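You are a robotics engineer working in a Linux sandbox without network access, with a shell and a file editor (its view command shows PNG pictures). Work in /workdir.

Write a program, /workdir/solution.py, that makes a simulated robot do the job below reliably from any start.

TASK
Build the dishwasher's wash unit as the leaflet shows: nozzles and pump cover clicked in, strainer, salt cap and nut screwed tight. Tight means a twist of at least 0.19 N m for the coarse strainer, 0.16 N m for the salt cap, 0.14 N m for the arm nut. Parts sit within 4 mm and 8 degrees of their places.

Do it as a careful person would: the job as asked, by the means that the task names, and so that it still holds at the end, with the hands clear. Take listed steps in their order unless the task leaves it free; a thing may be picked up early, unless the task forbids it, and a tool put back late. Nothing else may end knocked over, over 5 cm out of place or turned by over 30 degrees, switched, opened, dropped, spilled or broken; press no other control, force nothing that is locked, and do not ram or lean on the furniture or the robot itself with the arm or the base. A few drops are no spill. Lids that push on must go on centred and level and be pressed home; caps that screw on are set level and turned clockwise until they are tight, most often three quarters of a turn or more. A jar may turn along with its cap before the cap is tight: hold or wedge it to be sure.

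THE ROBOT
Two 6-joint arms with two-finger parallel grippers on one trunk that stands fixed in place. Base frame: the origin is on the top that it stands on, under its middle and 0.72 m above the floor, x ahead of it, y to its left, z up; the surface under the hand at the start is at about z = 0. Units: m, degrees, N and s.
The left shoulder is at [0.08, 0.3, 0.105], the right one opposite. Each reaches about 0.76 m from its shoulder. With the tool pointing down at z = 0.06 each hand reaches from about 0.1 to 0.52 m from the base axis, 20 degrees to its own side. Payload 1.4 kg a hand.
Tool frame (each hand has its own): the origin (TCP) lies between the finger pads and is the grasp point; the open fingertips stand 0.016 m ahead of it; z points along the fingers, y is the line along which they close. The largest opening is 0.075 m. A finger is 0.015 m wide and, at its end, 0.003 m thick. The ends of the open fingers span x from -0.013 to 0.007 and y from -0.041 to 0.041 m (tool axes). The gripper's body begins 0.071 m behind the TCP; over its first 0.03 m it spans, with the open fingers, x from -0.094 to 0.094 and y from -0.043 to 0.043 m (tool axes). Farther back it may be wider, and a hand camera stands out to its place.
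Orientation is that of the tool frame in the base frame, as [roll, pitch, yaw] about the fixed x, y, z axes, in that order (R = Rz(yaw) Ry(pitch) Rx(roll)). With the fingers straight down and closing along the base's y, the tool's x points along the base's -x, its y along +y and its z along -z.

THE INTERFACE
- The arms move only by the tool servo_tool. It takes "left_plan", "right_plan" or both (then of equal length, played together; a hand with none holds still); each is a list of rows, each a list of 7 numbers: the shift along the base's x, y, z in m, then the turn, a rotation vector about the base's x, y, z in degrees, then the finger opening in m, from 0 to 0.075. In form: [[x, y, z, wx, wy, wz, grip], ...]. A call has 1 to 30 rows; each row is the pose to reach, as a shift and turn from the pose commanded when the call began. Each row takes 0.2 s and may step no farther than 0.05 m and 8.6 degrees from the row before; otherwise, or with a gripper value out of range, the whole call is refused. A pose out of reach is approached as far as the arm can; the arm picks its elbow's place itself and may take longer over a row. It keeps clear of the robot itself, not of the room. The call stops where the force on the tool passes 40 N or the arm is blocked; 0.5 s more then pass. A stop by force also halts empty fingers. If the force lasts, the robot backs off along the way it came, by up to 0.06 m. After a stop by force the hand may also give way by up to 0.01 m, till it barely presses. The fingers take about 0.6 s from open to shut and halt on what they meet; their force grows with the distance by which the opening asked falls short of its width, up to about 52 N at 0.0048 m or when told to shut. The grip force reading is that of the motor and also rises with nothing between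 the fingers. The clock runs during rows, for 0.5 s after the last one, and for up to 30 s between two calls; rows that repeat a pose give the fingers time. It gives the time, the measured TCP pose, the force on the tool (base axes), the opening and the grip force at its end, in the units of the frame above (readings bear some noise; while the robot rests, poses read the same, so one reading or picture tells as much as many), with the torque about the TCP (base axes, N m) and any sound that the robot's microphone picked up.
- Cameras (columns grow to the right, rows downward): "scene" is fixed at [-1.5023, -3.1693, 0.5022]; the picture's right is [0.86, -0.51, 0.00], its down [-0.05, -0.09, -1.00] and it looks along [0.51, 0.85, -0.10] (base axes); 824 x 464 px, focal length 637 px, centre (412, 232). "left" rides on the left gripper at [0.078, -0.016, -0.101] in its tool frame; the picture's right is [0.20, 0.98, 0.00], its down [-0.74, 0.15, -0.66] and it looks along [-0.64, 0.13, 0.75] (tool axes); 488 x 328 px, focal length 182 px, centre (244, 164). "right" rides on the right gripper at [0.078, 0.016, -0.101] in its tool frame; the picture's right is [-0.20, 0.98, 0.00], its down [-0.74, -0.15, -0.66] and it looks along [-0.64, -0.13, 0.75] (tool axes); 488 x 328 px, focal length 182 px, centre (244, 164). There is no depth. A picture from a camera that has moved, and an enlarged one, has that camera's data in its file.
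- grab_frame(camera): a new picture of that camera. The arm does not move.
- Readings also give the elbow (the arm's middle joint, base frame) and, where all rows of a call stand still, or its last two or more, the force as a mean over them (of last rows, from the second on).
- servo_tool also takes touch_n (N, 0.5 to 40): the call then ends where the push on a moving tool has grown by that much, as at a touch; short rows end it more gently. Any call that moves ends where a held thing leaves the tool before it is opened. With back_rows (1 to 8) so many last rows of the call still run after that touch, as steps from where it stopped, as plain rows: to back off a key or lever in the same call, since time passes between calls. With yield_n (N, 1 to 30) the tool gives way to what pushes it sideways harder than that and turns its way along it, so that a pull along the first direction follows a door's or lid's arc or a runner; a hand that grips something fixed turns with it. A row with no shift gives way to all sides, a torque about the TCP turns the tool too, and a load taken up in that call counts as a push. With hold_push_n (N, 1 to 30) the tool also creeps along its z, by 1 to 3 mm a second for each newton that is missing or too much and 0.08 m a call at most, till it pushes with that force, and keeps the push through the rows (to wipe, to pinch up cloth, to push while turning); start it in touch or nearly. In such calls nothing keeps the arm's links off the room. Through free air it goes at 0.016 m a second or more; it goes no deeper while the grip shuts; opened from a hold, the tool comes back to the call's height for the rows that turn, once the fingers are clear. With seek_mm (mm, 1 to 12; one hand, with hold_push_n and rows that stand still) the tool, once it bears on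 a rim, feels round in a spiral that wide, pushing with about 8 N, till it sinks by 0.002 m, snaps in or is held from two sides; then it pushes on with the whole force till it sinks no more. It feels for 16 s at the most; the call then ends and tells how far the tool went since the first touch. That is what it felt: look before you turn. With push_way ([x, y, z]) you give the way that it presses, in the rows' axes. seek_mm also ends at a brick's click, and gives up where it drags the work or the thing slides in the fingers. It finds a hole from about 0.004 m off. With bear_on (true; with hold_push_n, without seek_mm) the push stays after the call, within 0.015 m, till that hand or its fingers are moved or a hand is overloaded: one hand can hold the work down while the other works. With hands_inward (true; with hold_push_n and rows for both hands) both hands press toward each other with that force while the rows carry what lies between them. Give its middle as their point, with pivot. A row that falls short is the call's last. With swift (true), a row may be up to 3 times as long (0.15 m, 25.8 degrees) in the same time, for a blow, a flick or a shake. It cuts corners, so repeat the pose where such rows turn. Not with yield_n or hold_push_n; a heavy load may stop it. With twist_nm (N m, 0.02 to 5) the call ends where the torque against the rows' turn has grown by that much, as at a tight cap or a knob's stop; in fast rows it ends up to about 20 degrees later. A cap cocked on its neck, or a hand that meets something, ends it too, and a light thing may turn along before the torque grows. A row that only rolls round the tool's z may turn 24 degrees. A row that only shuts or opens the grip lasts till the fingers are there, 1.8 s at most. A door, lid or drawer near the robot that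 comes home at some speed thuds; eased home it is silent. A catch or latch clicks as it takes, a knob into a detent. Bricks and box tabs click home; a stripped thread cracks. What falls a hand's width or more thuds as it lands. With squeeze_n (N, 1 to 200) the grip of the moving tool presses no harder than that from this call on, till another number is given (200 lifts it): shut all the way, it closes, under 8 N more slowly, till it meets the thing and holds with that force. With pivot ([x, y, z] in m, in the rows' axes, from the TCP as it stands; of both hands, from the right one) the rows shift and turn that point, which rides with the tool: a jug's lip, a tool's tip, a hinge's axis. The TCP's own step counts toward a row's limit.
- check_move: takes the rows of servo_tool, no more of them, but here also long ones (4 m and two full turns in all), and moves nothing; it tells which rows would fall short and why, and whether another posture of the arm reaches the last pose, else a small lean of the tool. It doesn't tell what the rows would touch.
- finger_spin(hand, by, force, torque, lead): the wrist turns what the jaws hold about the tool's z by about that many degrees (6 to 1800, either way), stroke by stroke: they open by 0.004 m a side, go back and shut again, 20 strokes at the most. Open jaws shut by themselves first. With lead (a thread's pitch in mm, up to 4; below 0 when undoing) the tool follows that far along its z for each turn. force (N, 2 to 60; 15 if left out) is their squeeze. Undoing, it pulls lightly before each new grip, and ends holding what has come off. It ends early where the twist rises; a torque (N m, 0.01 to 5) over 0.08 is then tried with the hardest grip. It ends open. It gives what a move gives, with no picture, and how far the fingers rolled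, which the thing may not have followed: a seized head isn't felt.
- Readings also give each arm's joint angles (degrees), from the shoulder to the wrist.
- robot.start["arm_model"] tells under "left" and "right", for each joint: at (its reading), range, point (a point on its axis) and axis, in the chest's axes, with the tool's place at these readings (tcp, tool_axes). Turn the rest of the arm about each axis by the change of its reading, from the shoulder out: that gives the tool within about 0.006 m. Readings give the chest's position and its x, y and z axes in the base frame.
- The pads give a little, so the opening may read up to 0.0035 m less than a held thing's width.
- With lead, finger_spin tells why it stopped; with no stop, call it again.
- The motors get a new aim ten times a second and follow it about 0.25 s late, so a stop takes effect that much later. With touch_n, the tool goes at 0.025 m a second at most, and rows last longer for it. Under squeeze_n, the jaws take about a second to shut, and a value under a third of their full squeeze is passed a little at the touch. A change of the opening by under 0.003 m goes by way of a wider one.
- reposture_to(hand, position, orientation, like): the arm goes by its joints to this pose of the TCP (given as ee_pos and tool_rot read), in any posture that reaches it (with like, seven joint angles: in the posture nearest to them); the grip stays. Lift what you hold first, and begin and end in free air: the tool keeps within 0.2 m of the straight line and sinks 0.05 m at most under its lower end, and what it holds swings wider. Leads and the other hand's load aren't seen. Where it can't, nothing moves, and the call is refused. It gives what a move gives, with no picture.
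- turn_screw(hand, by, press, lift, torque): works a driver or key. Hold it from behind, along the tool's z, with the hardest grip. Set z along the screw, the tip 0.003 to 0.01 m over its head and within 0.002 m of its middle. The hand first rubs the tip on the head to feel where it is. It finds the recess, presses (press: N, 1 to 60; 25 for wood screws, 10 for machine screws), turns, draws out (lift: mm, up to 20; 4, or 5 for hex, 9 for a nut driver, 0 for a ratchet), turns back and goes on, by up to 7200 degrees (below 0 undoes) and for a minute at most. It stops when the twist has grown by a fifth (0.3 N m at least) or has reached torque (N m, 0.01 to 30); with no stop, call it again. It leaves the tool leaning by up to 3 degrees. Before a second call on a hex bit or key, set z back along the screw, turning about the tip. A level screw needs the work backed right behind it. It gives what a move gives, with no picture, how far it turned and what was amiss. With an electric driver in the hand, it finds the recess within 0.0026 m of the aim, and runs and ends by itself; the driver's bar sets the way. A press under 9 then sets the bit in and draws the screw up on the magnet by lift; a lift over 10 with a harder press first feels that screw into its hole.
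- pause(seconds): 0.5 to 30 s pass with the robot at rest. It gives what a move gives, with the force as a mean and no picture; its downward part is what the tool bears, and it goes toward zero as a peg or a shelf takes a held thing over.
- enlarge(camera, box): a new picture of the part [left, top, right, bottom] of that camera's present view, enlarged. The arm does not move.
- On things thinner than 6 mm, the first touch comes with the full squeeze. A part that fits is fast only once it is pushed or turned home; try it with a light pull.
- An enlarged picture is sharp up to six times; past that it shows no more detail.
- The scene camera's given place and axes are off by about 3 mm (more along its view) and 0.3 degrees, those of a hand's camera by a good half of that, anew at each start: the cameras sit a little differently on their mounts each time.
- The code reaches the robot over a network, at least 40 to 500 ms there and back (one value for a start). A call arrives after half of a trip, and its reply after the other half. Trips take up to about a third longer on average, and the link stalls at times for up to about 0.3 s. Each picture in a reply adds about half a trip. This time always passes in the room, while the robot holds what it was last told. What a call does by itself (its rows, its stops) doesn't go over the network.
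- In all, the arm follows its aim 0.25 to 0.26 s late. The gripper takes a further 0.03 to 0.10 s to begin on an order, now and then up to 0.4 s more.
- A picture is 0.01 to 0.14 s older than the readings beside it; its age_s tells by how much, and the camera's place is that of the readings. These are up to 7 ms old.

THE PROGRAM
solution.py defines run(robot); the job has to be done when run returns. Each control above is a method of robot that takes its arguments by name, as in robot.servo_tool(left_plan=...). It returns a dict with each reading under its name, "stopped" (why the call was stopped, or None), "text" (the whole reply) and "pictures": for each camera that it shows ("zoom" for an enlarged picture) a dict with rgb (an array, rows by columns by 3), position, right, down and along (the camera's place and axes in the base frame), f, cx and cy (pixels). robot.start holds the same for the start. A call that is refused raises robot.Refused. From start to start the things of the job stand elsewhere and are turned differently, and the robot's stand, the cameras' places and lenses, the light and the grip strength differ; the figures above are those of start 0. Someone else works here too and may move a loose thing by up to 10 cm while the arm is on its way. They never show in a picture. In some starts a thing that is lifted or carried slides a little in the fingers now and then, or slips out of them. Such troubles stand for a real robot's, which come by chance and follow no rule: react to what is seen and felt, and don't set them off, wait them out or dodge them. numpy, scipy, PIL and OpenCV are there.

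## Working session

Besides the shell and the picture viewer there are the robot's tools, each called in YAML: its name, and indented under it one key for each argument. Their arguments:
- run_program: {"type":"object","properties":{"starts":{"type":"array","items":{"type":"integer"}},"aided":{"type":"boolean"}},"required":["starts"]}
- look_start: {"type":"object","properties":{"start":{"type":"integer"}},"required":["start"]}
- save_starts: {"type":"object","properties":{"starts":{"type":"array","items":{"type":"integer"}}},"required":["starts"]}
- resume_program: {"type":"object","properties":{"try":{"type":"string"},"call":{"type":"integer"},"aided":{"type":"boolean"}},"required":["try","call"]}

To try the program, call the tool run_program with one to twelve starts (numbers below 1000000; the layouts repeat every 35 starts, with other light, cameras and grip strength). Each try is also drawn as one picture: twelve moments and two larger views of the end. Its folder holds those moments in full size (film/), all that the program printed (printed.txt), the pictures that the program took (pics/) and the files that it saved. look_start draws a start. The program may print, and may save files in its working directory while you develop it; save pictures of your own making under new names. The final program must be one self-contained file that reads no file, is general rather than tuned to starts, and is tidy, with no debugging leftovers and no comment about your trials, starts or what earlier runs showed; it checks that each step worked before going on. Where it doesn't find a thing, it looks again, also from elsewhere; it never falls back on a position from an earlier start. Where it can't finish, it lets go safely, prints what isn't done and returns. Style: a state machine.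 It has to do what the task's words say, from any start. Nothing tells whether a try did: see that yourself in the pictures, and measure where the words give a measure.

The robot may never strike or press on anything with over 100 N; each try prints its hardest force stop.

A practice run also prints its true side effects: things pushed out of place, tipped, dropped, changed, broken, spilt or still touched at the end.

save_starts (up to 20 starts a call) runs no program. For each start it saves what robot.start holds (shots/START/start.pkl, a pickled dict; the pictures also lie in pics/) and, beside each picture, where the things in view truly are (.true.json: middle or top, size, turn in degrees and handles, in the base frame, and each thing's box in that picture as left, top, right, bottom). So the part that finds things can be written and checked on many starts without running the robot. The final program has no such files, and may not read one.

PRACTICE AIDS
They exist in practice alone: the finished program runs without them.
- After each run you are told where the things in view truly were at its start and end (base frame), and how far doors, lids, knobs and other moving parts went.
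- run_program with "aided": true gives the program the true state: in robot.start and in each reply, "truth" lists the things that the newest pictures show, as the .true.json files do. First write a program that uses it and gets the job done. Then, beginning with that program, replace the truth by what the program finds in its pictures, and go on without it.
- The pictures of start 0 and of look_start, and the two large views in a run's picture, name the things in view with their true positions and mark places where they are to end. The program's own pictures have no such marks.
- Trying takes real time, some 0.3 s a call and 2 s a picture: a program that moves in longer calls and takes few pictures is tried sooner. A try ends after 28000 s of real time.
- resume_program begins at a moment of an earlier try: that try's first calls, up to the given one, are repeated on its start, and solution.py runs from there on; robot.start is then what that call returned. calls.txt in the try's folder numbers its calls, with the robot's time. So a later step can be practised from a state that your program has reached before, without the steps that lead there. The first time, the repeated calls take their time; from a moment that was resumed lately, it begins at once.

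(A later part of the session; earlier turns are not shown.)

```bash
cd /workdir; cat src/h_bench.py | head -400
```

```text
# ---------------------------------------------------------------- the workbench

LOW, HIGH = (170, 175), (245, 245)  # radius and height of the hand for a view; the first view is its parking place
VIEWS = {'left': [(-12, *HIGH), (-12, *LOW), (30, *LOW), (80, *LOW), (70, 200, 245), (25, *HIGH)],
         'right': [(-30, *HIGH), (-65, *LOW), (-15, *LOW), (30, *LOW), (80, *LOW), (15, *HIGH)]}
PLATE_VIEWS = [(360, 50, 0), (300, 70, 0), (310, 65, 35), (310, 65, -35)]
BOARDS = [(SUMP_BOARD, SUMP_BOARD_BLOCKS, (SLEEVE, IMPELLER, CHECK_VALVE, SALT_CAP, STRAINER, COVER, PILLAR)),
          (NOZZLE_BOARD, NOZZLE_BOARD_BLOCKS, (RING, WASHER, NUT, SPRAY, DRIVE))]
ROBOT_FEET = [(0, 0, 0, 0, 56, 0, 85)] + [(x, y, *row) for x, y, _ in BASE.values()
                                          for row in ((38, 102, 0, 0, 10), (0, 0, 40, 0, 120))]
UNSEEN_TABLE = [(400, 0, 300, 800, 0, 0, 125)]
SURE, LIKELY = .55, .33


class Bench:
    """The two hands, what stands on the table and what is built, and the looking that tells it."""

    def __init__(self, robot):
        self.link, self.calibration = Link(robot), Calibration()
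        self.hands = [Hand(name, self.link, self.calibration) for name in HANDS]
        self.loose, self.built, self.arm_yaw = [], [], 0.
        self.boards, self.backdrop, self.patch = np.zeros((0, 8)), np.zeros((0, 8)), None

    def seat(self, kind, hole=0):
        spun = pose(R=rot(2, self.arm_yaw if kind is WASH_ARM or kind in HOLES else 0))
        return self.calibration.plate() @ spun @ pose([*(kind.seat or (hole, 0)), kind.home])

    def fitted(self):
        return [Part(kind, self.seat(kind, hole)) for kind, hole in self.built]

    def free_holes(self, kind):
        return [hole for hole in HOLES.get(kind, [0]) if (kind, hole) not in self.built]

    def hole_under(self, kind, T):
        """The free hole over whose seat a part at T stands, or None."""
        offsets = {hole: (T - self.seat(kind, hole))[:3, 3] for hole in self.free_holes(kind)}
        return next((hole for hole, off in offsets.items() if norm(off[:2]) < 12 and off[2] > -15), None)

    def free_hands(self):
        return [hand for hand in self.hands if not hand.load]

    def missing(self, kind):
        known = [built for built, _ in self.built] + [part.kind for part in self.loose]
        return LEAFLET.count(kind) - known.count(kind)

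    def floor(self, point):
        """The height of what a part at this point would lie on."""
        flats = np.vstack([self.boards, blocks(self.calibration.plate(), PLATE_BLOCKS[:1])])
        return flats[sideways(point, flats) < 0, 7].max(initial=0)

    def obstacles(self, without=()):
        """All that stands on the table, but for the parts or the built kinds named."""
        parts = [part for part in self.loose if part not in without]
        parts += [part for part in self.fitted() if part.kind not in without]
        return np.vstack([blocks(np.eye(4), ROBOT_BLOCKS), blocks(self.calibration.plate(), PLATE_BLOCKS),
                          self.boards, self.backdrop, *[part.blocks() for part in parts]])

    def room(self, hand, *without):
        if self.patch is None:
            return Room(self.calibration, blocks(np.eye(4), ROBOT_BLOCKS + UNSEEN_TABLE), box(2e3, 2e3))
        other, = [other for other in self.hands if other is not hand]
        parked = self.parking(other)
        body = [blocks(pose(place(parked, point)), [(0, 0, 0, 0, radius, -rise, rise)])
                for point, radius, rise in (((0, 0, -10), 45, 28), ((0, 0, -120), 100, 70))]
        obstacles = np.vstack([self.obstacles((hand.load, *without)), *body])
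        return Room(self.calibration, obstacles, self.patch, hand.setbacks)

    def widen_patch(self):
        rows = np.vstack([blocks(np.eye(4), ROBOT_BLOCKS), blocks(self.calibration.plate(), PLATE_BLOCKS), self.boards,
                          *[part.blocks() for part in self.loose]])
        corners = [row[:2] + box(*(row[3:5] + row[5])) @ rot(2, -row[2])[:2, :2] for row in rows]
        self.patch = np.vstack(corners + ([] if self.patch is None else [self.patch]))

    def parking(self, hand):
        return hand.lookout(*VIEWS[hand.name][0])

    def park(self, hand):
        if norm((self.parking(hand) - hand.tool)[:3, 3]) > 25:
            hand.travel(self.parking(hand), self.room(hand), None if hand.load else FULL_OPENING)

    def make_way(self, hand):
        for other in self.hands:
            if other is not hand:
                self.park(other)

    def best_allowed(self, hand, poses, above, costs, opening):
        """The index of the cheapest tool pose that the robot would let a hand come down to from above."""
        self.make_way(hand)
        limit = min(costs.min() + 25, UNFIT)
        for _ in range(25):
            k = np.unravel_index(costs.argmin(), costs.shape)
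            if costs[k] >= limit:
                break
            if hand.allowed([above[k], poses[k], pose(-3 * UP) @ poses[k]], opening):
                return k
            hand.setbacks.append(poses[k])
            costs = costs + shunning(poses, poses[k])
            costs[k] = UNFIT
        raise OutOfReach(f'the {hand.name} hand cannot get there')

    def go(self, hand, goal, opening=None):
        """Takes a hand to a pose, with the other one parked."""
        self.make_way(hand)
        moved = twist_of(inv(hand.tool) @ goal)
        if norm(moved[:3]) > 3 or norm(moved[3:]) > 1 or opening not in (None, hand.jaws):
            hand.travel(goal, self.room(hand), opening)

    def view_from(self, hand, goal):
        self.go(hand, goal, None if hand.load else FULL_OPENING)
        picture = hand.snap()
        picture.aim = goal
        if hand.load:
            picture.cover(pieces(hand.load.kind.shapes, picture.tool @ hand.held))
        return picture

    def cover_known(self, picture):
        """Masks the known things; once work has begun, a part may lie on the plate's deck."""
        plate = self.calibration.plate()
        deck = [] if self.patch is None else [place(plate, PLATE[1].corners[1::2])]
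        solids = [solid for part in self.fitted() + self.loose for solid in part.pieces()]
        picture.cover(pieces(PLATE[:2], plate), but=deck)
        picture.cover(solids + pieces(PLATE[2:], plate) + prisms(blocks(np.eye(4), ROBOT_FEET)))

    def cover_nearer(self, picture, part):
        """Masks the known things that may stand before a part."""
        eye, middle = picture.pose[:3, 3], part.middle
        solids = [solid for other in self.fitted() + self.loose if other is not part for solid in other.pieces()]
        picture.cover([solid for solid in solids + pieces(PLATE, self.calibration.plate())
                       if solid[:, 2].min() > middle[2] + part.kind.size
                       or solid[:, 2].max() > middle[2] and norm(solid.mean(0) - eye) < norm(middle - eye)])

    # -- the plate

    def cover_fitted(self, picture, plate):
        moved = plate @ inv(self.calibration.plate())
        picture.cover([place(moved, solid) for part in self.fitted() for solid in part.pieces()])
        return picture

    def spot_plate(self, picture):
        """The plate's pose in a picture, however far off it may be, and the trust in it."""
        T, found = find_plate(picture)
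        if not self.built:
            return T, found
        believed = self.calibration.plate()
        guesses = believed, T @ pose(R=rot(2, 180 * (T[:3, 0] @ believed[:3, 0] < 0)))
        return max((fit([self.cover_fitted(copy(picture), guess)], PLATE, guess, spread((5, 5, 5, 1.5, 1.5, 1.5)))
                    for guess in guesses), key=lambda entry: entry[1])

    def find_plate(self):
        """Looks for the plate as if its place were unknown."""
        for view in (30, *LOW), (25, *HIGH), (80, *LOW), (55, 200, 245):
            for hand in self.free_hands():
                picture = self.view_from(hand, hand.lookout(*view))
                T, found = self.spot_plate(picture)
                log('plate', hand.name, view, found, T[:3, 3], bearing(T[:, 0]))  #dbg
                if found > .62:
                    self.calibration.put_plate(T, (40, 40, 10))
                    self.calibration.saw_plate(hand.name, picture.q, inv(picture.pose) @ T)
                    return
        raise Trouble('the sump plate is not to be found')

    def sight_plate(self, picture):
        """Refines the calibration by a whole picture of the plate; whether the plate was there."""
        self.cover_fitted(picture, self.calibration.plate())
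        covariance = self.calibration.spread(picture.hand, picture.q) + spread((1, 1, 1, .2, .2, .2))
        T, _ = fit([picture], PLATE, self.calibration.plate(), covariance)
        T, found = fit([picture], PLATE, T, spread((3, 3, 3, 1, 1, 1)))
        log('sight', picture.hand, found, twist_of(inv(self.calibration.plate()) @ T))  #dbg
        if found > .6:
            self.calibration.saw_plate(picture.hand, picture.q, inv(picture.pose) @ T)
        return found > .6

    def calibrate(self, hand):
        """Views the plate from several sides; the pictures that showed it."""
        middle, shown = self.calibration.plate()[:3, 3] + UP * DECK, []
        for view in PLATE_VIEWS:
            goal = hand.watching(middle, *view)
            if goal is not None:
                picture = self.view_from(hand, goal)
                if not shown:
                    T, found = self.spot_plate(picture)
                    if found > .62:
                        self.calibration.saw_plate(hand.name, picture.q, inv(picture.pose) @ T)
                        shown.append(picture)
                elif self.sight_plate(picture):
                    shown.append(picture)
        return shown

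    # -- loose parts

    def inspect(self, hand, point, kinds, depth):
        """Enlarges a spot; the part of these kinds that it most likely shows."""
        zoom = hand.snap(point, 1.3 * max(kind.size for kind in kinds) + 25)
        self.cover_known(zoom)
        floor = self.floor(point) if self.patch is not None else 6
        finds = [identify(zoom, kind, point, floor, depth) for kind in kinds]
        zoom.asked = [(part.kind.name, point, part.pose, part.trust) for part in finds]  #dbg
        return max(finds, key=lambda part: part.trust)

    def best_views(self, pictures, point):
        """The pictures that show a point, the nearest and clearest first."""
        def remoteness(picture):
            Q = place(inv(picture.pose), point + np.array([(*corner, 0) for corner in box(20, 20)]))
            return norm(Q).mean() * (3 - 2 * picture.shows(Q).mean()) / unit(picture.pose[:3, 3] - point)[2] ** .3
        return sorted(pictures, key=remoteness)

    def vacant(self, part):
        """Whether a part could be there, with the leaflet and the other parts where they are."""
        return (sideways(part.middle, self.backdrop) > 0).all() and not any(map(part.overlaps, self.loose))

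    def visits(self, pictures, kind, doubtful):
        """The likeliest places for the missing parts of a kind, each with a picture not yet used for it."""
        options = []
        for point, votes in candidates(pictures, kind):
            guess = Part(kind, pose(point - kind.middle))
            trusts = [part.trust for asked, part in doubtful if asked.kind is kind and asked.overlaps(guess)]
            if self.vacant(guess):
                picture = self.best_views(pictures, point)[len(trusts) % len(pictures)]
                options.append((votes * np.prod([min(1.5 * trust, .7) for trust in trusts]), picture, guess))
        return [option[1:] for option in sorted(options, key=lambda option: -option[0])[:self.missing(kind)]]

    def gather(self, pictures, kinds, depth=4, rounds=6):
        """Inspects the likeliest places in the pictures till no part of the kinds is missing."""
        doubtful = []
        for _ in range(rounds):
            for picture in pictures if any(map(self.missing, kinds)) else ():
                self.cover_known(picture)
            visits = [visit for kind in filter(self.missing, kinds) for visit in self.visits(pictures, kind, doubtful)]
            for picture, guess in sorted(visits, key=lambda visit: -pictures.index(visit[0])):
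                if self.missing(guess.kind) and self.vacant(guess):
                    hand = self.hands[HANDS.index(picture.hand)]
                    self.go(hand, picture.aim, FULL_OPENING)
                    hand.wood = picture.wood
                    alike = next((group for group in LOOKALIKES if guess.kind in group), [guess.kind])
                    part = self.inspect(hand, guess.middle, list(filter(self.missing, alike)), depth)
                    log('inspect', guess.kind.name, guess.middle, part.kind.name, part.trust, part.middle, angle(part.pose[:3, 2], UP))  #dbg
                    if part.trust > SURE and self.vacant(part):
                        self.loose.append(part)
                    else:
                        doubtful.append((guess, part))
        for _, part in sorted(doubtful, key=lambda entry: -entry[1].trust):
            if part.trust > LIKELY and self.missing(part.kind) and self.vacant(part):
                self.loose.append(part)

    def ground(self, part):
        """Slides a part along its line of sight till it lies on what is under it."""
        axis = part.pose[:3, 2]
        downhill = unit(axis * axis[2] - UP) * part.kind.radius * (norm(axis[:2]) > .15)
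        for _ in range(2):
            sight = part.middle - part.eye
            gap = part.middle[2] - part.kind.rise(axis) - self.floor(part.middle + downhill)
            part.pose = pose(-sight * gap / sight[2]) @ part.pose

    def look_round(self):
        return [self.view_from(hand, hand.lookout(*view))
                for hand in self.hands[::-1] for view in VIEWS[hand.name][::-1]]

    def survey(self, pictures):
        """Finds all the loose parts anew; the first time also the wash arm's rest, the leaflet and the boards."""
        self.loose = [hand.load for hand in self.hands if hand.load]
        for picture in pictures:
            picture.relocate()
            self.cover_known(picture)
        if self.missing(WASH_ARM):
            T, found = find_wash_arm(pictures)
            log('arm', found, T[:3, 3], bearing(T[:, 0]))  #dbg
            if found > .6:
                self.loose.append(Part(WASH_ARM, T, found))
            if found > .6 and not len(self.backdrop):
                self.boards = np.vstack([self.boards, blocks(pose(T[:3, 3] * [1, 1, 0], T[:3, :3]), ARM_REST_BLOCKS)])
                self.backdrop = blocks(find_leaflet(pictures, T), LEAFLET_BLOCKS)
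                log('leaflet', self.backdrop[0, :3] - [*T[:2, 3], 0])  #dbg
        self.gather(pictures, SMALL_KINDS, 10)
        for shapes, rows, kinds in BOARDS if self.patch is None else ():
            near = [part.middle for part in self.loose if part.kind in kinds]
            T, found = find_board(pictures, shapes, np.median(near, 0)) if near else (None, 0)
            log('board', found, T[:3, 3], bearing(T[:, 0]))  #dbg
            if found > .4:
                self.boards = np.vstack([self.boards, blocks(pose(T[:3, 3] * [1, 1, 0], T[:3, :3]), rows)])
        for part in self.loose:
            if part.kind is not WASH_ARM:
                self.ground(part)
        self.widen_patch()

    def search_near(self, hand, point, kind):
        """Looks for a part of this kind round the place where it was last."""
        pictures, known, way = [], list(self.loose), (point - BASE[hand.name]) * [1, 1, 0]
        spot = BASE[hand.name] + unit(way) * np.clip(norm(way), 270, 560)
        for view in (300, 75, 0), (300, 70, 50), (300, 70, -50), (340, 55, 0):
            goal = hand.watching(spot, *view)
            if goal is not None and self.missing(kind):
                pictures.append(self.view_from(hand, goal))
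                if kind is WASH_ARM:
                    self.cover_known(pictures[-1])
                    T, found = find_wash_arm(pictures)
                    self.loose += [Part(kind, T, found)] * int(found > .6)
                elif len(pictures) > 1:
                    self.gather(pictures, [kind], rounds=2)
        for part in self.loose:
            if part not in known and kind is not WASH_ARM:
                self.ground(part)
        self.widen_patch()

    # -- close looks

    def recheck(self, hand, part):
        """A loose part as it looks from the hand over it."""
        kind = part.kind
        zoom = hand.snap(part.middle, 200 if kind is WASH_ARM else 1.3 * kind.size + 25)
        self.cover_nearer(zoom, part)
        if kind is WASH_ARM:
            return Part(kind, *fit([hand.snap(), zoom], kind.shapes, part.pose, spread((5, 4, 2, 1.5, 1, 1.5))))
        seen = appraise(zoom, kind, part.pose, (3, 3, 2.5, 4, 4, .1))
        if seen.trust < SURE or kind in HOLES:
            anew = identify(zoom, kind, part.middle, self.floor(part.middle))
            seen = anew if anew.trust > seen.trust + .03 else seen
        if angle(seen.pose[:3, 2], UP) < 5:
            upright = about(seen.middle, swing(seen.pose[:3, 2], UP)) @ seen.pose
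            seen = appraise(zoom, kind, upright, (2, 2, 1.5, .3, .3, .1), coarse=False)
        return seen

    def look_at_load(self, hand):
        """Measures how a part lies in the fingers, where it may have slid."""
        kind = hand.load.kind
        pictures = [hand.snap(place(hand.carried, kind.middle), 200 if kind is WASH_ARM else 1.3 * kind.size + 14)]
        pictures += [hand.snap()] if kind is WASH_ARM else []
        guess, pinch = pictures[0].tool @ hand.held, place(inv(hand.held), TIP + kind.depth * FINGER_WAY)
        fits = [fit(pictures, kind.shapes, guess, spread(sigmas, pinch))
                for sigmas in ((1.2, .8, 1.2, 1.2, 1.5, .5), (4, 1, 4, 2, 9, .5))]
        T, found = fits[int(fits[1][1] > fits[0][1] + .05)]
        log('held', fits[0][1], fits[1][1], twist_of(pose(-pinch) @ inv(guess) @ T @ pose(pinch)))  #dbg
        hand.held = inv(pictures[0].tool) @ T
        return found

    def sight_arm(self, pictures):
        """The fitted wash arm's pose in whole or enlarged pictures, however it has spun, and the trust in it."""
        T, covariance = self.seat(WASH_ARM), spread((2, 2, 2, .6, .6, 3))
        fits = [fit(pictures, WASH_ARM.shapes, T, covariance)]
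        if fits[0][1] < .55:
            fits += [fit(pictures, WASH_ARM.shapes, guess, covariance) for guess in spun(T, np.arange(-88, 89, 8))]
        T, found = max(fits, key=lambda entry: entry[1] * len(pictures[0].edges(WASH_ARM.shapes, entry[0])[0]) ** .15)
        if found > .45:
            self.arm_yaw += wrap(bearing(T[:, 0]) - bearing(self.seat(WASH_ARM)[:, 0]))
        return T, found

    def sight_seat(self, hand, part, hole):
        """The pose of a part's seat as it looks from the hand over it."""
        kind = part.kind
        over = UP * (kind.mouth - kind.home)
        pictures = [hand.snap(), hand.snap(place(self.seat(kind, hole), over), 90)]
        hiding = [other for other in self.fitted() if kind.seat or other.kind is not WASH_ARM]
        hiding.append(Part(kind, hand.carried) if hand.load else part)
        for picture in pictures:
            picture.cover([solid for other in hiding for solid in other.pieces()])
        if kind.seat:
            covariance = self.calibration.spread(hand.name, pictures[0].q) + spread((2, 2, 1.5, .3, .3, .4))
            T, found = fit(pictures, PLATE, self.calibration.plate(), covariance)
            log('plate', found, twist_of(inv(self.calibration.plate()) @ T))  #dbg
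            seen = inv(pictures[0].pose) @ T
            if found > .6:
                self.calibration.saw_plate(hand.name, pictures[0].q, seen, 2)
            for picture in pictures:
                picture.relocate()
            shapes, known, T = PLATE, self.calibration.plate(), pictures[0].pose @ seen
        else:
            T, _ = self.sight_arm(pictures)
            shapes, known = WASH_ARM.shapes, self.seat(WASH_ARM)
        seat = self.seat(kind, hole)
        mouth = place(inv(known) @ seat, over)
        T, found = fit(pictures, shapes, T, spread((2, 2, 2, .4, .4, .5), mouth), False, (6, 4, 3, 2, 2))
        offset = place(T, mouth) - place(known, mouth)
        log('seat', found, offset, 'yaw %.1f' % self.arm_yaw)  #dbg
        if found < .4 or norm(offset) > 12:
            raise Astray(f'the seat of the {kind.name} is not where it was')
        return pose(offset) @ seat

    def sight_seated(self, hand, part, hole, rise=0.):
        """A part's seat, and the part as it is seen on it: at the rise expected, or else clearly somewhere higher."""
        kind, seat = part.kind, self.sight_seat(hand, part, hole)
        zoom = hand.snap(place(seat, kind.middle + rise * UP), 200 if kind is WASH_ARM else 1.3 * kind.size + 25)
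        local = seat @ inv(self.seat(kind, hole))
        zoom.screens = [(shape, local @ self.calibration.plate()) for shape in PLATE[2:]]
        zoom.screens += [(shape, local @ other.pose) for other in self.fitted() for shape in other.kind.shapes[:1]]
        guess = pose(seat[:3, 3], rot(2, bearing(part.pose[:, 0])))
        T, found = fit([zoom], kind.shapes, pose(rise * UP) @ guess, spread((.7, .7, 2, 1.5, 1.5, 2), kind.middle))
        if found < .55:
            covariance = spread((1, 1, 3, 5, 5, 2), kind.middle)
            higher = [fit([zoom], kind.shapes, pose(z * UP) @ guess, covariance)
                      for z in np.arange(5, min(kind.mouth - kind.home + 6, 45), 5)]
            T, found = max([(T, found)] + [(T, found - .12) for T, found in higher], key=lambda entry: entry[1])
        return seat, Part(kind, T, found, zoom.pose[:3, 3])
```

```bash
cd /workdir; cat src/j_job.py
```

```text
# ---------------------------------------------------------------- the job

SQUEEZE, FULL_SQUEEZE = 42, 200
TIGHT, FIRM = .5, .35  # N m: the twist aimed at, and the least that is accepted
PRESSING = 14  # N: more than it takes to click a part in
HIGHER = 1.5  # a part that has not clicked in is gripped anew this much higher, to keep the fingertips off its seat
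# In the tool's frame: where a part is tried, one after the other
PROBES = [(0, 0, 0), (1.4, 0, 0), (-1.4, 0, 0), (0, 1.4, 0), (0, -1.4, 0), (-2.4, 0, 0), (2.4, 0, 0)]
WIGGLE = rot(2, np.arange(0, 720, 45)) @ [3, 0, 0]
PATIENCE = 14  # plans and recoveries for one part

State = Enum('State', 'FIND_PLATE CALIBRATE SURVEY NEXT LOCATE PLAN TURN_ARM APPROACH GRIP SET_DOWN CARRY LINE_UP '
                      'INSERT PRESS ENGAGE RELEASE SCREW CHECK ALIGN RECOVER GIVE_UP PARK DONE')


class Job:
    """The state machine. Each state is the method of that name, and returns the state that follows."""

    def __init__(self, robot):
        self.bench = Bench(robot)
        self.planner = Planner(self.bench)
        self.hand, self.task, self.trouble = self.bench.hands[0], None, None
        self.pictures, self.patience, self.last_seen = [], PATIENCE, None
        self.seat, self.sweep, self.probes, self.proofs, self.wanted_yaw = None, 0., 0, 0, None

    def run(self):
        state = State.FIND_PLATE
        state = resumed(self, state)  #dbg
        while state is not State.DONE:
            entered(self, state)  #dbg
            try:
                state = getattr(self, state.name.lower())()
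            except Trouble as trouble:
                self.trouble = trouble
                log('TROUBLE', state.name, trouble)  #dbg
                state = {State.GIVE_UP: State.PARK, State.PARK: State.DONE}.get(state, State.RECOVER)
        undone = [kind.name for kind in LEAFLET[len(self.bench.built):]]
        print(f"Not done: {', '.join(undone)} ({self.trouble})." if undone else 'The wash unit is built.')

    @property
    def kind(self):
        return LEAFLET[len(self.bench.built)]

    def lose(self, part):
        self.last_seen, self.proofs = part.middle, 0
        self.bench.loose = [other for other in self.bench.loose if other is not part]

    # -- finding

    def find_plate(self):
        for hand in self.bench.hands:
            self.bench.park(hand)
        self.bench.find_plate()
        return State.CALIBRATE

    def calibrate(self):
        shown = [picture for hand in self.bench.free_hands() for picture in self.bench.calibrate(hand)]
        if not shown:
            raise Astray('the sump plate is not where it was')
        self.pictures = [] if self.bench.built else shown
        return State.SURVEY if self.bench.patch is None else State.NEXT

    def survey(self):
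        self.bench.survey(self.pictures + self.bench.look_round())
        self.pictures = []
        return State.NEXT

    def next(self):
        self.patience -= 1
        if len(self.bench.built) == len(LEAFLET):
            return State.ALIGN if self.patience > PATIENCE - 5 else State.PARK
        if self.patience < 0:
            return State.GIVE_UP
        if self.hand.load:
            return State.CARRY if self.task.rest is None else State.SET_DOWN
        if self.last_seen is not None:
            return State.LOCATE
        if not any(part.kind is self.kind for part in self.bench.loose):
            self.trouble, self.patience = f'no {self.kind.name} is to be found', self.patience - 3
            return State.SURVEY
        return State.PLAN

    def locate(self):
        point, self.last_seen = self.last_seen, None
        self.bench.search_near(self.hand, point, self.kind)
        return State.NEXT

    def plan(self):
        self.task = self.planner.plan(self.kind)
        self.hand = self.task.hand
        log('plan', self.kind.name, self.hand.name, 'cost %.1f' % self.task.cost, 'lean %.0f' % (angle(self.task.grip[:3, 2], -UP) * np.sign(self.task.grip[0, 2])), 'hole', self.task.hole, 'rest', None if self.task.rest is None else self.task.rest[:3, 3], 'at', self.task.part.middle)  #dbg
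        if (WASH_ARM, 0) in self.bench.built and self.task.cost > REGRASP and self.wanted_yaw is None:
            self.wanted_yaw = self.planner.better_yaw(self.task)
            if self.wanted_yaw is not None:
                return State.TURN_ARM
        if self.task.cost >= UNFIT:
            self.lose(self.task.part)
            raise Trouble(f'the {self.kind.name} is out of reach')
        return State.APPROACH

    # -- picking up and putting down

    def hover_at(self, rest, options, onward):
        """Takes the hand over a part's pose as it best may; the grip chosen, and the pose as of the side chosen."""
        hand, part = self.hand, self.task.part
        poses, costs = self.planner.picking(hand, part, rest, options)
        grip, side = self.bench.best_allowed(hand, poses, hovering(poses), costs + onward[:, None], part.kind.gape)
        self.bench.go(hand, hovering(poses[grip, side]), None if hand.load else part.kind.gape)
        return options[grip], poses[grip, side] @ inv(options[grip])

    def approach(self):
        part = self.task.part
        self.task.grip, part.pose = self.hover_at(part.pose, self.task.grips, self.task.onward)
        seen = self.bench.recheck(self.hand, part)
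        log('recheck', seen.trust, seen.middle - part.middle, 'tilt %.0f' % angle(seen.pose[:3, 2], UP), truth(self, part))  #dbg
        if seen.trust < (.55 if part.kind is WASH_ARM else LIKELY):
            self.trouble = f'the {part.kind.name} is not where it was'
            log('TROUBLE', self.trouble, seen.trust)  #dbg
            self.hand.setbacks.append(self.hand.tool)
            self.lose(part)
            return State.NEXT
        old, new = part.pose[:3, 2], seen.pose[:3, 2]
        new = -new if part.kind.two_ended and old @ new < 0 else new
        changed = norm(seen.middle - part.middle) > 9 or angle(old, new) > 12
        R = seen.pose[:3, :3] if part.kind is WASH_ARM else swing(old, new) @ part.pose[:3, :3]
        part.pose = pose(seen.middle, R) @ pose(-part.kind.middle)
        return State.NEXT if changed else State.GRIP

    def close_on(self, T, squeeze, within=1.):
        """Slides the open hand down to T and shuts it on the part."""
        hand = self.hand
        near = between(T, hovering(T), 2)[0]
        if hand.tool[2, 3] > near[2, 3] - 5:
            hand.follow([near], slackly=True)
            hand.settle(near, 2, 4, 1)
            hand.follow([T], step=6)
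        hand.settle(T, within, 1.3 * within, 2)
        hand.settle(T, 3, 3, 1)
        log('close', (hand.tool - T)[:3, 3], 'F', hand.push)  #dbg
        if norm((hand.tool - T)[:3, 3]) > 4.5:
            raise Trouble('the fingers met something on their way down')
        hand.shut(squeeze)

    def grip(self):
        hand, part, kind = self.hand, self.task.part, self.kind
        T = part.pose @ self.task.grip
        pressing = kind.clicks and self.bench.hole_under(kind, part.pose) is not None
        self.close_on(pose(UP * HIGHER * pressing) @ T, SQUEEZE)
        log('shut', hand.opening, hand.reading('finger_force'))  #dbg
        if not hand.grips(kind):
            raise Trouble(f'the fingers missed the {kind.name}')
        hand.load, hand.held = part, pose((inv(hand.tool) @ T)[:3, 3] * [1, 0, 1]) @ inv(self.task.grip)
        self.probes, self.bench.link.clicked = 0, False
        if kind.fastens and self.at_seat() and angle(part.pose[:3, 2], UP) < 10:
            self.seat = pose(part.pose[:3, 3] * [1, 1, 0] + UP * kind.home, part.pose[:3, :3])
            if kind.clicks:
                return State.PRESS
            if self.fast():
                return State.RELEASE
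        self.lift()
        if self.bench.look_at_load(hand) < .3:
            self.task.rest = part.pose
        return State.CARRY if self.task.rest is None else State.SET_DOWN

    def at_seat(self):
        """Whether the part in hand stands at one of the seats for it; that one is then its own."""
        hole = self.bench.hole_under(self.kind, self.hand.carried)
        self.task.hole = self.task.hole if hole is None else hole
        return hole is not None

    def lift(self):
        """Raises the hand, and what it holds clear of its seat."""
        hand, height = self.hand, HOVER
        if hand.load and self.at_seat():
            height = max(self.kind.mouth + OVER_MOUTH - hand.carried[2, 3], 5)
        hand.follow([hand.raised(hand.tool, hand.tool[2, 3] + height)], step=10, slackly=True)

    def set_down(self):
        hand, part = self.hand, self.task.part
        cost = self.planner.picking(hand, part, self.task.rest, inv(hand.held)[None])[1].min()
        if cost > HOPELESS or isinstance(self.trouble, OutOfReach):
            self.task.rest = self.planner.any_rest(hand)
        _, rest = self.hover_at(self.task.rest, inv(hand.held)[None], np.zeros(1))
        self.bench.look_at_load(hand)
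        T = rest @ inv(hand.held)
        hand.follow([pose(7 * UP) @ T], step=12)
        hand.settle(pose(5 * UP) @ T, 1, 2)
        for depth in 3, 6:
            hand.follow([pose(-depth * UP) @ T], step=2, hold=1)
            if (hand.tool - T)[2, 3] > 2.5 - depth:
                break
        log('set down', (hand.tool - T)[:3, 3], 'F', hand.push)  #dbg
        hand.relax()
        part.pose = hand.carried
        self.let_go(part.kind)
        return State.NEXT

    def let_go(self, kind):
        self.hand.open(kind.gape)
        self.hand.follow([hovering(self.hand.tool)], step=10, slackly=True)

    # -- fitting

    def holding_at(self, foot):
        """The tool pose that holds the part in line with its seat, its foot at this height over the plate's."""
        return pose(UP * (foot - self.kind.home)) @ self.seat @ inv(self.hand.held)

    @property
    def foot(self):
        return (self.hand.carried - self.seat)[2, 3] + self.kind.home

    def carry(self):
        hand, kind = self.hand, self.kind
        seat = self.bench.seat(kind, self.task.hole)
        costs = self.planner.seating(hand, hand.load, seat, inv(hand.held)[None])[0]
        if costs.min() > max(self.task.cost + 15, 30):
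            self.task.rest = self.planner.any_rest(hand)
            return State.SET_DOWN
        last, first = stroke_range(costs)
        sweeps = np.minimum((HEADINGS - last) % 360, 165) * ((HEADINGS - last) % 360 <= first - last)
        poses, over = spun(seat) @ inv(hand.held), pose(UP * (kind.mouth + OVER_MOUTH - kind.home))
        costs += (165 - sweeps) / 40 if kind.torque else 0
        best, = self.bench.best_allowed(hand, poses, over @ poses, costs, kind.gape)
        self.seat, self.sweep = spun(seat, HEADINGS[best]), sweeps[best]
        log('carry', 'cost %.1f' % costs.min(), 'heading', HEADINGS[best], self.sweep)  #dbg
        self.bench.go(hand, self.holding_at(kind.mouth + OVER_MOUTH))
        return State.LINE_UP

    def line_up(self):
        hand, kind = self.hand, self.kind
        for _ in range(4):
            hand.settle(self.holding_at(kind.mouth + OVER_MOUTH), 2.5, 5, 1)
            self.seat[:3, 3] = self.bench.sight_seat(hand, hand.load, self.task.hole)[:3, 3]
            found = self.bench.look_at_load(hand)
            if found < .3 or angle(hand.carried[:3, 2], UP) > 10:
                self.task.rest = None if found > .3 else self.planner.any_rest(hand)
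                return State.NEXT
            if norm((hand.carried - self.seat)[:2, 3]) < 6 and angle(hand.carried[:3, 2], UP) < 4:
                self.seat[:2, 3] += (hand.tool[:3, :3] @ PROBES[self.probes])[:2]
                log('sight', unit(self.seat[:3, 3] + UP * (kind.mouth - kind.home) - place(hand.tool, MOUNT[hand.name][:3, 3])) * 100)  #dbg
                return State.INSERT
        raise Trouble(f'the {kind.name} cannot be lined up')

    def lower(self, foot, enough):
        """Lowers the part's foot toward a height, with a wiggle if it sticks; whether it sank far enough."""
        T = self.holding_at(foot)
        for poses in [T], [T, *pose(WIGGLE) @ T, T]:
            self.hand.follow(poses, step=3.5, hold=1)
            log('lower', foot, (self.hand.carried - self.seat)[:2, 3], self.foot, 'F', self.hand.push, 'wiggled' * (len(poses) > 1))  #dbg
            if self.foot < enough:
                return True
        return False

    def insert(self):
        hand, kind = self.hand, self.kind
        hand.follow([self.holding_at(kind.mouth + 3.5)], step=6)
        hand.settle(self.holding_at(kind.mouth + 2.5))
        log('near', (hand.carried - self.seat)[:2, 3], self.foot, 'F', hand.push)  #dbg
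        self.bench.link.clicked, end = False, kind.home + kind.pitch * kind.turns + kind.drop
        if norm((hand.carried - self.seat)[:2, 3]) > 3 or self.foot > kind.mouth + 7:
            return self.back_off()
        if not self.lower(max(kind.mouth - 6, end - 4), max(kind.mouth - 2.5, end + 3)):
            return self.back_off()
        if kind.clicks:
            return State.PRESS
        stages = np.linspace(kind.mouth - 6, end - 2, 2 + int(kind.mouth - end) // 30)[1:]
        if self.foot > end + 1 and not all(self.lower(foot, foot + 5) for foot in stages):
            return self.back_off()
        if kind.torque:
            return State.ENGAGE
        hand.relax()
        return State.RELEASE

    def back_off(self):
        """Lifts a part that did not go in, to try again a little aside."""
        hand, kind = self.hand, self.kind
        hand.follow([hand.tool, self.holding_at(kind.mouth + OVER_MOUTH)], step=8, hold=1, slackly=True)
        self.probes, self.trouble = self.probes + 1, f'the {kind.name} does not go in'
        log('BACK OFF', kind.name, self.probes, self.foot, hand.push)  #dbg
        if kind.clicks and self.foot < kind.mouth + OVER_MOUTH - 8:
            self.proofs += 1 if self.bench.link.clicked else .3
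            hand.relax(self.holding_at(kind.home))
            return State.RELEASE
        if self.probes < len(PROBES):
            return State.LINE_UP
        self.task.rest = self.planner.any_rest(hand)
        return State.SET_DOWN

    def fast(self):
        """Whether the part stays down under a light pull."""
        foot = self.foot
        self.hand.follow([self.holding_at(foot + 10)], step=3.5, hold=1, slackly=True)
        risen = self.foot - foot
        log('pull', risen, 'F', self.hand.push)  #dbg
        self.hand.relax(self.holding_at(foot))
        return risen < 4.5

    def press(self):
        hand, link = self.hand, self.bench.link
        for _ in range(14):
            if link.clicked or hand.push > PRESSING + self.probes / 2 or self.foot < self.kind.home - 22:
                break
            hand.follow([self.holding_at(self.foot - 7)], step=3.5, hold=1)
            log('press', (hand.carried - self.seat)[:2, 3], self.foot, 'F', hand.push)  #dbg
        hand.relax(self.holding_at(self.kind.home))
        log('eased' if link.clicked else 'unclicked', (hand.carried - self.seat)[:2, 3], self.foot, 'F', hand.push, 'tips %.1f' % place(inv(hand.held), TIP)[2], 'probe', self.probes)  #dbg
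        if not link.clicked:
            return self.back_off()
        self.proofs += 1
        return State.RELEASE

    def release(self):
        hand, part = self.hand, self.task.part
        part.pose = pose(self.seat[:3, 3] + UP * (self.foot - self.kind.home) * bool(self.kind.torque), hand.carried[:3, :3])
        if part.kind is WASH_ARM:
            self.bench.arm_yaw = bearing(part.pose[:, 0]) - bearing(self.bench.calibration.plate()[:, 0])
        self.let_go(part.kind)
        return State.SCREW if part.kind.torque else State.CHECK

    def check(self):
        """A loose fit has to be seen in place; for a click or a tight thread, the sight need only not gainsay it."""
        part = self.task.part
        seat, seen = self.bench.sight_seated(self.hand, part, self.task.hole)
        off, tilt = (seen.pose - seat)[:3, 3], angle(seen.pose[:3, 2], UP)
        log('check', part.kind.name, seen.trust, off, 'tilt %.1f' % tilt, truth(self, part))  #dbg
        doubt = np.clip(2 / norm(unit(seen.eye - seen.middle)[:2]), 3, 6)  # a steep view tells little of heights
        home = seen.trust > .3 and norm(off[:2]) < 3 and off[2] < doubt and tilt < 6
        amiss = seen.trust > .5 and (norm(off) > doubt + 3 or tilt > 12)
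        if self.proofs >= 1 + amiss - .5 * (home and off[2] < 1) if part.kind.fastens else home:
            return self.accept()
        self.trouble = f'the {part.kind.name} is not home'
        log('TROUBLE', 'check failed', part.kind.name, seen.trust, off, tilt)  #dbg
        if seen.trust > .3:
            part.pose = seen.pose
        else:
            self.lose(part)
        return State.NEXT

    def accept(self):
        self.bench.loose.remove(self.task.part)
        self.bench.built.append((self.kind, self.task.hole))
        self.bench.calibration.jolt_plate((.4, .4, .2))
        self.patience, self.proofs, self.wanted_yaw, self.trouble = PATIENCE, 0, None, None
        for hand in self.bench.hands:
            hand.setbacks = []
        return State.NEXT

    # -- screwing

    @property
    def twist(self):
        return self.hand.reading('ft_torque')[2]

    def tighten(self):
        """Winds on in small steps from where the twist rose; whether the part proved tight."""
        hand, axis = self.hand, self.seat[:3, 3]
        for _ in range(5):
            hand.follow([about(axis, rot(2, -3.5)) @ hand.tool], hold=2)
            log('twist', self.twist)  #dbg
            if self.twist > TIGHT:
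                break
        tight = self.twist > FIRM
        hand.relax()
        log('eased', self.twist)  #dbg
        return tight

    def stroke(self, start, grip, sweep, swift=False):
        """Turns the gripped part clockwise from a pose, bearing lightly on it; by how far, and whether it is tight."""
        hand, turned = self.hand, 0.
        for _ in range(4):
            angles = np.linspace(turned, sweep, 1 + int(np.ceil((sweep - turned) / STEP / (1 + swift))))[1:]
            poses = pose(-UP * (2.5 + angles[:, None] * self.kind.pitch / 360)) @ spun(start, -angles) @ grip
            stopped = hand.follow(poses, hold=1, slackly=True, twist_nm=.25, swift=swift)
            tight = stopped and self.tighten()
            turned = wrap(bearing(start[:, 0]) - bearing((hand.tool @ inv(grip))[:, 0]) - 90) + 90
            log('stroke', turned, tight, swift, (hand.tool - poses[-1])[:3, 3], 'T', self.twist, 'F', hand.push, truth(self, self.task.part))  #dbg
            if tight or not stopped or turned > sweep - STEP:
                break
        return turned, tight

    def engage(self):
        start = pose(UP * (self.foot - self.kind.home)) @ self.seat
        self.stroke(start, inv(self.hand.held), max(self.sweep, STEP))
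        return State.RELEASE

    def screw(self):
        part, kind = self.task.part, self.kind
        cost, hand, grip, first, last = self.planner.screwing(part)
        log('screwing', hand.name, cost, first, last, 'lean %.0f' % angle(grip[:3, 2], -UP))  #dbg
        if first - last < 2 * STEP:
            raise Trouble(f'there is no room to turn the {kind.name}')
        self.hand, headings = hand, np.arange(first, (first + last) / 2, -STEP)
        poses = spun(pose(part.pose[:3, 3]), headings) @ grip
        best, = self.bench.best_allowed(hand, poses, hovering(poses), (first - headings) / 10, kind.gape)
        first = headings[best]
        self.bench.go(hand, hovering(poses[best]), kind.gape)
        seat, seen = self.bench.sight_seated(hand, part, self.task.hole, part.pose[2, 3] - kind.home)
        log('on thread', seen.trust, (seen.pose - seat)[:3, 3])  #dbg
        if seen.trust < .3:
            self.lose(part)
            raise Trouble(f'the {kind.name} is not on its thread')
        self.seat = pose(seat[:3, 3])
        rise, total, stops = np.clip((seen.pose - seat)[2, 3], 0, kind.mouth - kind.home), 0, 0
        while stops < 2:
            if total > 360 * kind.turns + 540:
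                part.pose = seen.pose
                raise Trouble(f'the {kind.name} does not come tight')
            part.pose = pose(UP * rise) @ self.seat
            self.close_on(spun(part.pose, first) @ grip, FULL_SQUEEZE, 1.8)
            if not hand.grips(kind):
                raise Trouble(f'the fingers missed the {kind.name}')
            far = rise > .5 + 1.5 * (first - last) * kind.pitch / 360 and not stops
            turned, tight = self.stroke(spun(part.pose, first), grip, first - last, bool(far))
            total, rise = total + max(turned, 20), max(rise - turned * kind.pitch / 360, 0)
            stops = tight * (1 + stops * (turned < 30))
            if stops < 2:
                hand.open(kind.gape)
                back = np.linspace(first - turned, first, 2 + int(abs(turned) / STEP / 2))[1:]
                hand.follow(spun(pose(UP * rise) @ self.seat, back) @ grip, hold=2, slackly=True, swift=True)
        part.pose, self.proofs = self.seat, self.proofs + 1
        self.bench.calibration.jolt_plate((4, 4, 2.5))
        self.let_go(part.kind)
        return State.CHECK

    # -- the wash arm on its spindle

    def turn_arm(self):
        bench = self.bench
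        cost, self.hand, poses = self.planner.turning(self.wanted_yaw)
        log('turning', self.hand.name, cost, bench.arm_yaw, self.wanted_yaw, len(poses))  #dbg
        if cost > HOPELESS:
            return State.NEXT
        hand, yaw = self.hand, bench.arm_yaw
        bench.go(hand, hovering(poses[0]), WASH_ARM.gape)
        picture = hand.snap()
        picture.cover([solid for part in bench.fitted() if part.pose[2, 3] > WASH_ARM.home for solid in part.pieces()])
        T, found = bench.sight_arm([picture])
        log('arm', found, bench.arm_yaw)  #dbg
        if found < .45:
            raise Astray('the wash arm is not where it was')
        if abs(bench.arm_yaw - yaw) > 2:
            return State.TURN_ARM
        hub = T[:3, 3]
        poses = about(hub, rot(2, bench.arm_yaw - yaw)) @ pose(hub - bench.seat(WASH_ARM)[:3, 3]) @ poses
        self.close_on(poses[0], 20)
        start = hand.tool
        try:
            hand.follow(poses[1:], step=14, hold=2)
        finally:
            bench.arm_yaw += wrap(turn_of(hand.tool[:3, :3] @ start[:3, :3].T)[2])
        self.let_go(WASH_ARM)
        self.patience -= 1
        return State.TURN_ARM if abs(bench.arm_yaw - self.wanted_yaw) > 6 and self.patience > 6 else State.NEXT

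    def align(self):
        """Leaves the wash arm along the plate, as the leaflet shows it, if it can spin there."""
        yaws = self.planner.free_yaws()
        yaw = yaws[(abs(wrap(yaws, 180)) + abs(yaws - self.bench.arm_yaw) / 100).argmin()]
        if abs(wrap(yaw, 180)) > 6 or abs(wrap(self.bench.arm_yaw, 180)) < 4:
            return State.PARK
        self.wanted_yaw = yaw - wrap(yaw, 180)
        return State.TURN_ARM

    # -- mishaps and the end

    def recover(self):
        hand = self.hand
        self.patience -= 1
        if self.patience < 0:
            return State.GIVE_UP
        if hand.dropped:
            part, over_seat = hand.load, self.at_seat()
            part.pose = hand.carried
            self.let_go(part.kind)
            if over_seat:
                return State.CHECK
            self.lose(part)
            return State.NEXT
        if isinstance(self.trouble, OutOfReach):
            return State.NEXT
        hand.setbacks.append(hand.tool)
        if not hand.load and hand.jaws == 0:
            hand.relax()
            hand.open(min(hand.opening + 20, FULL_OPENING))
        self.lift()
        return State.FIND_PLATE if isinstance(self.trouble, Astray) or self.bench.patch is None else State.NEXT

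    def give_up(self):
        if self.hand.load:
            self.task.rest = self.planner.any_rest(self.hand)
            self.set_down()
        return State.PARK

    def park(self):
        for hand in self.bench.hands:
            self.bench.park(hand)
        return State.DONE


def run(robot):
    cv2.setNumThreads(1)
    Job(robot).run()
```

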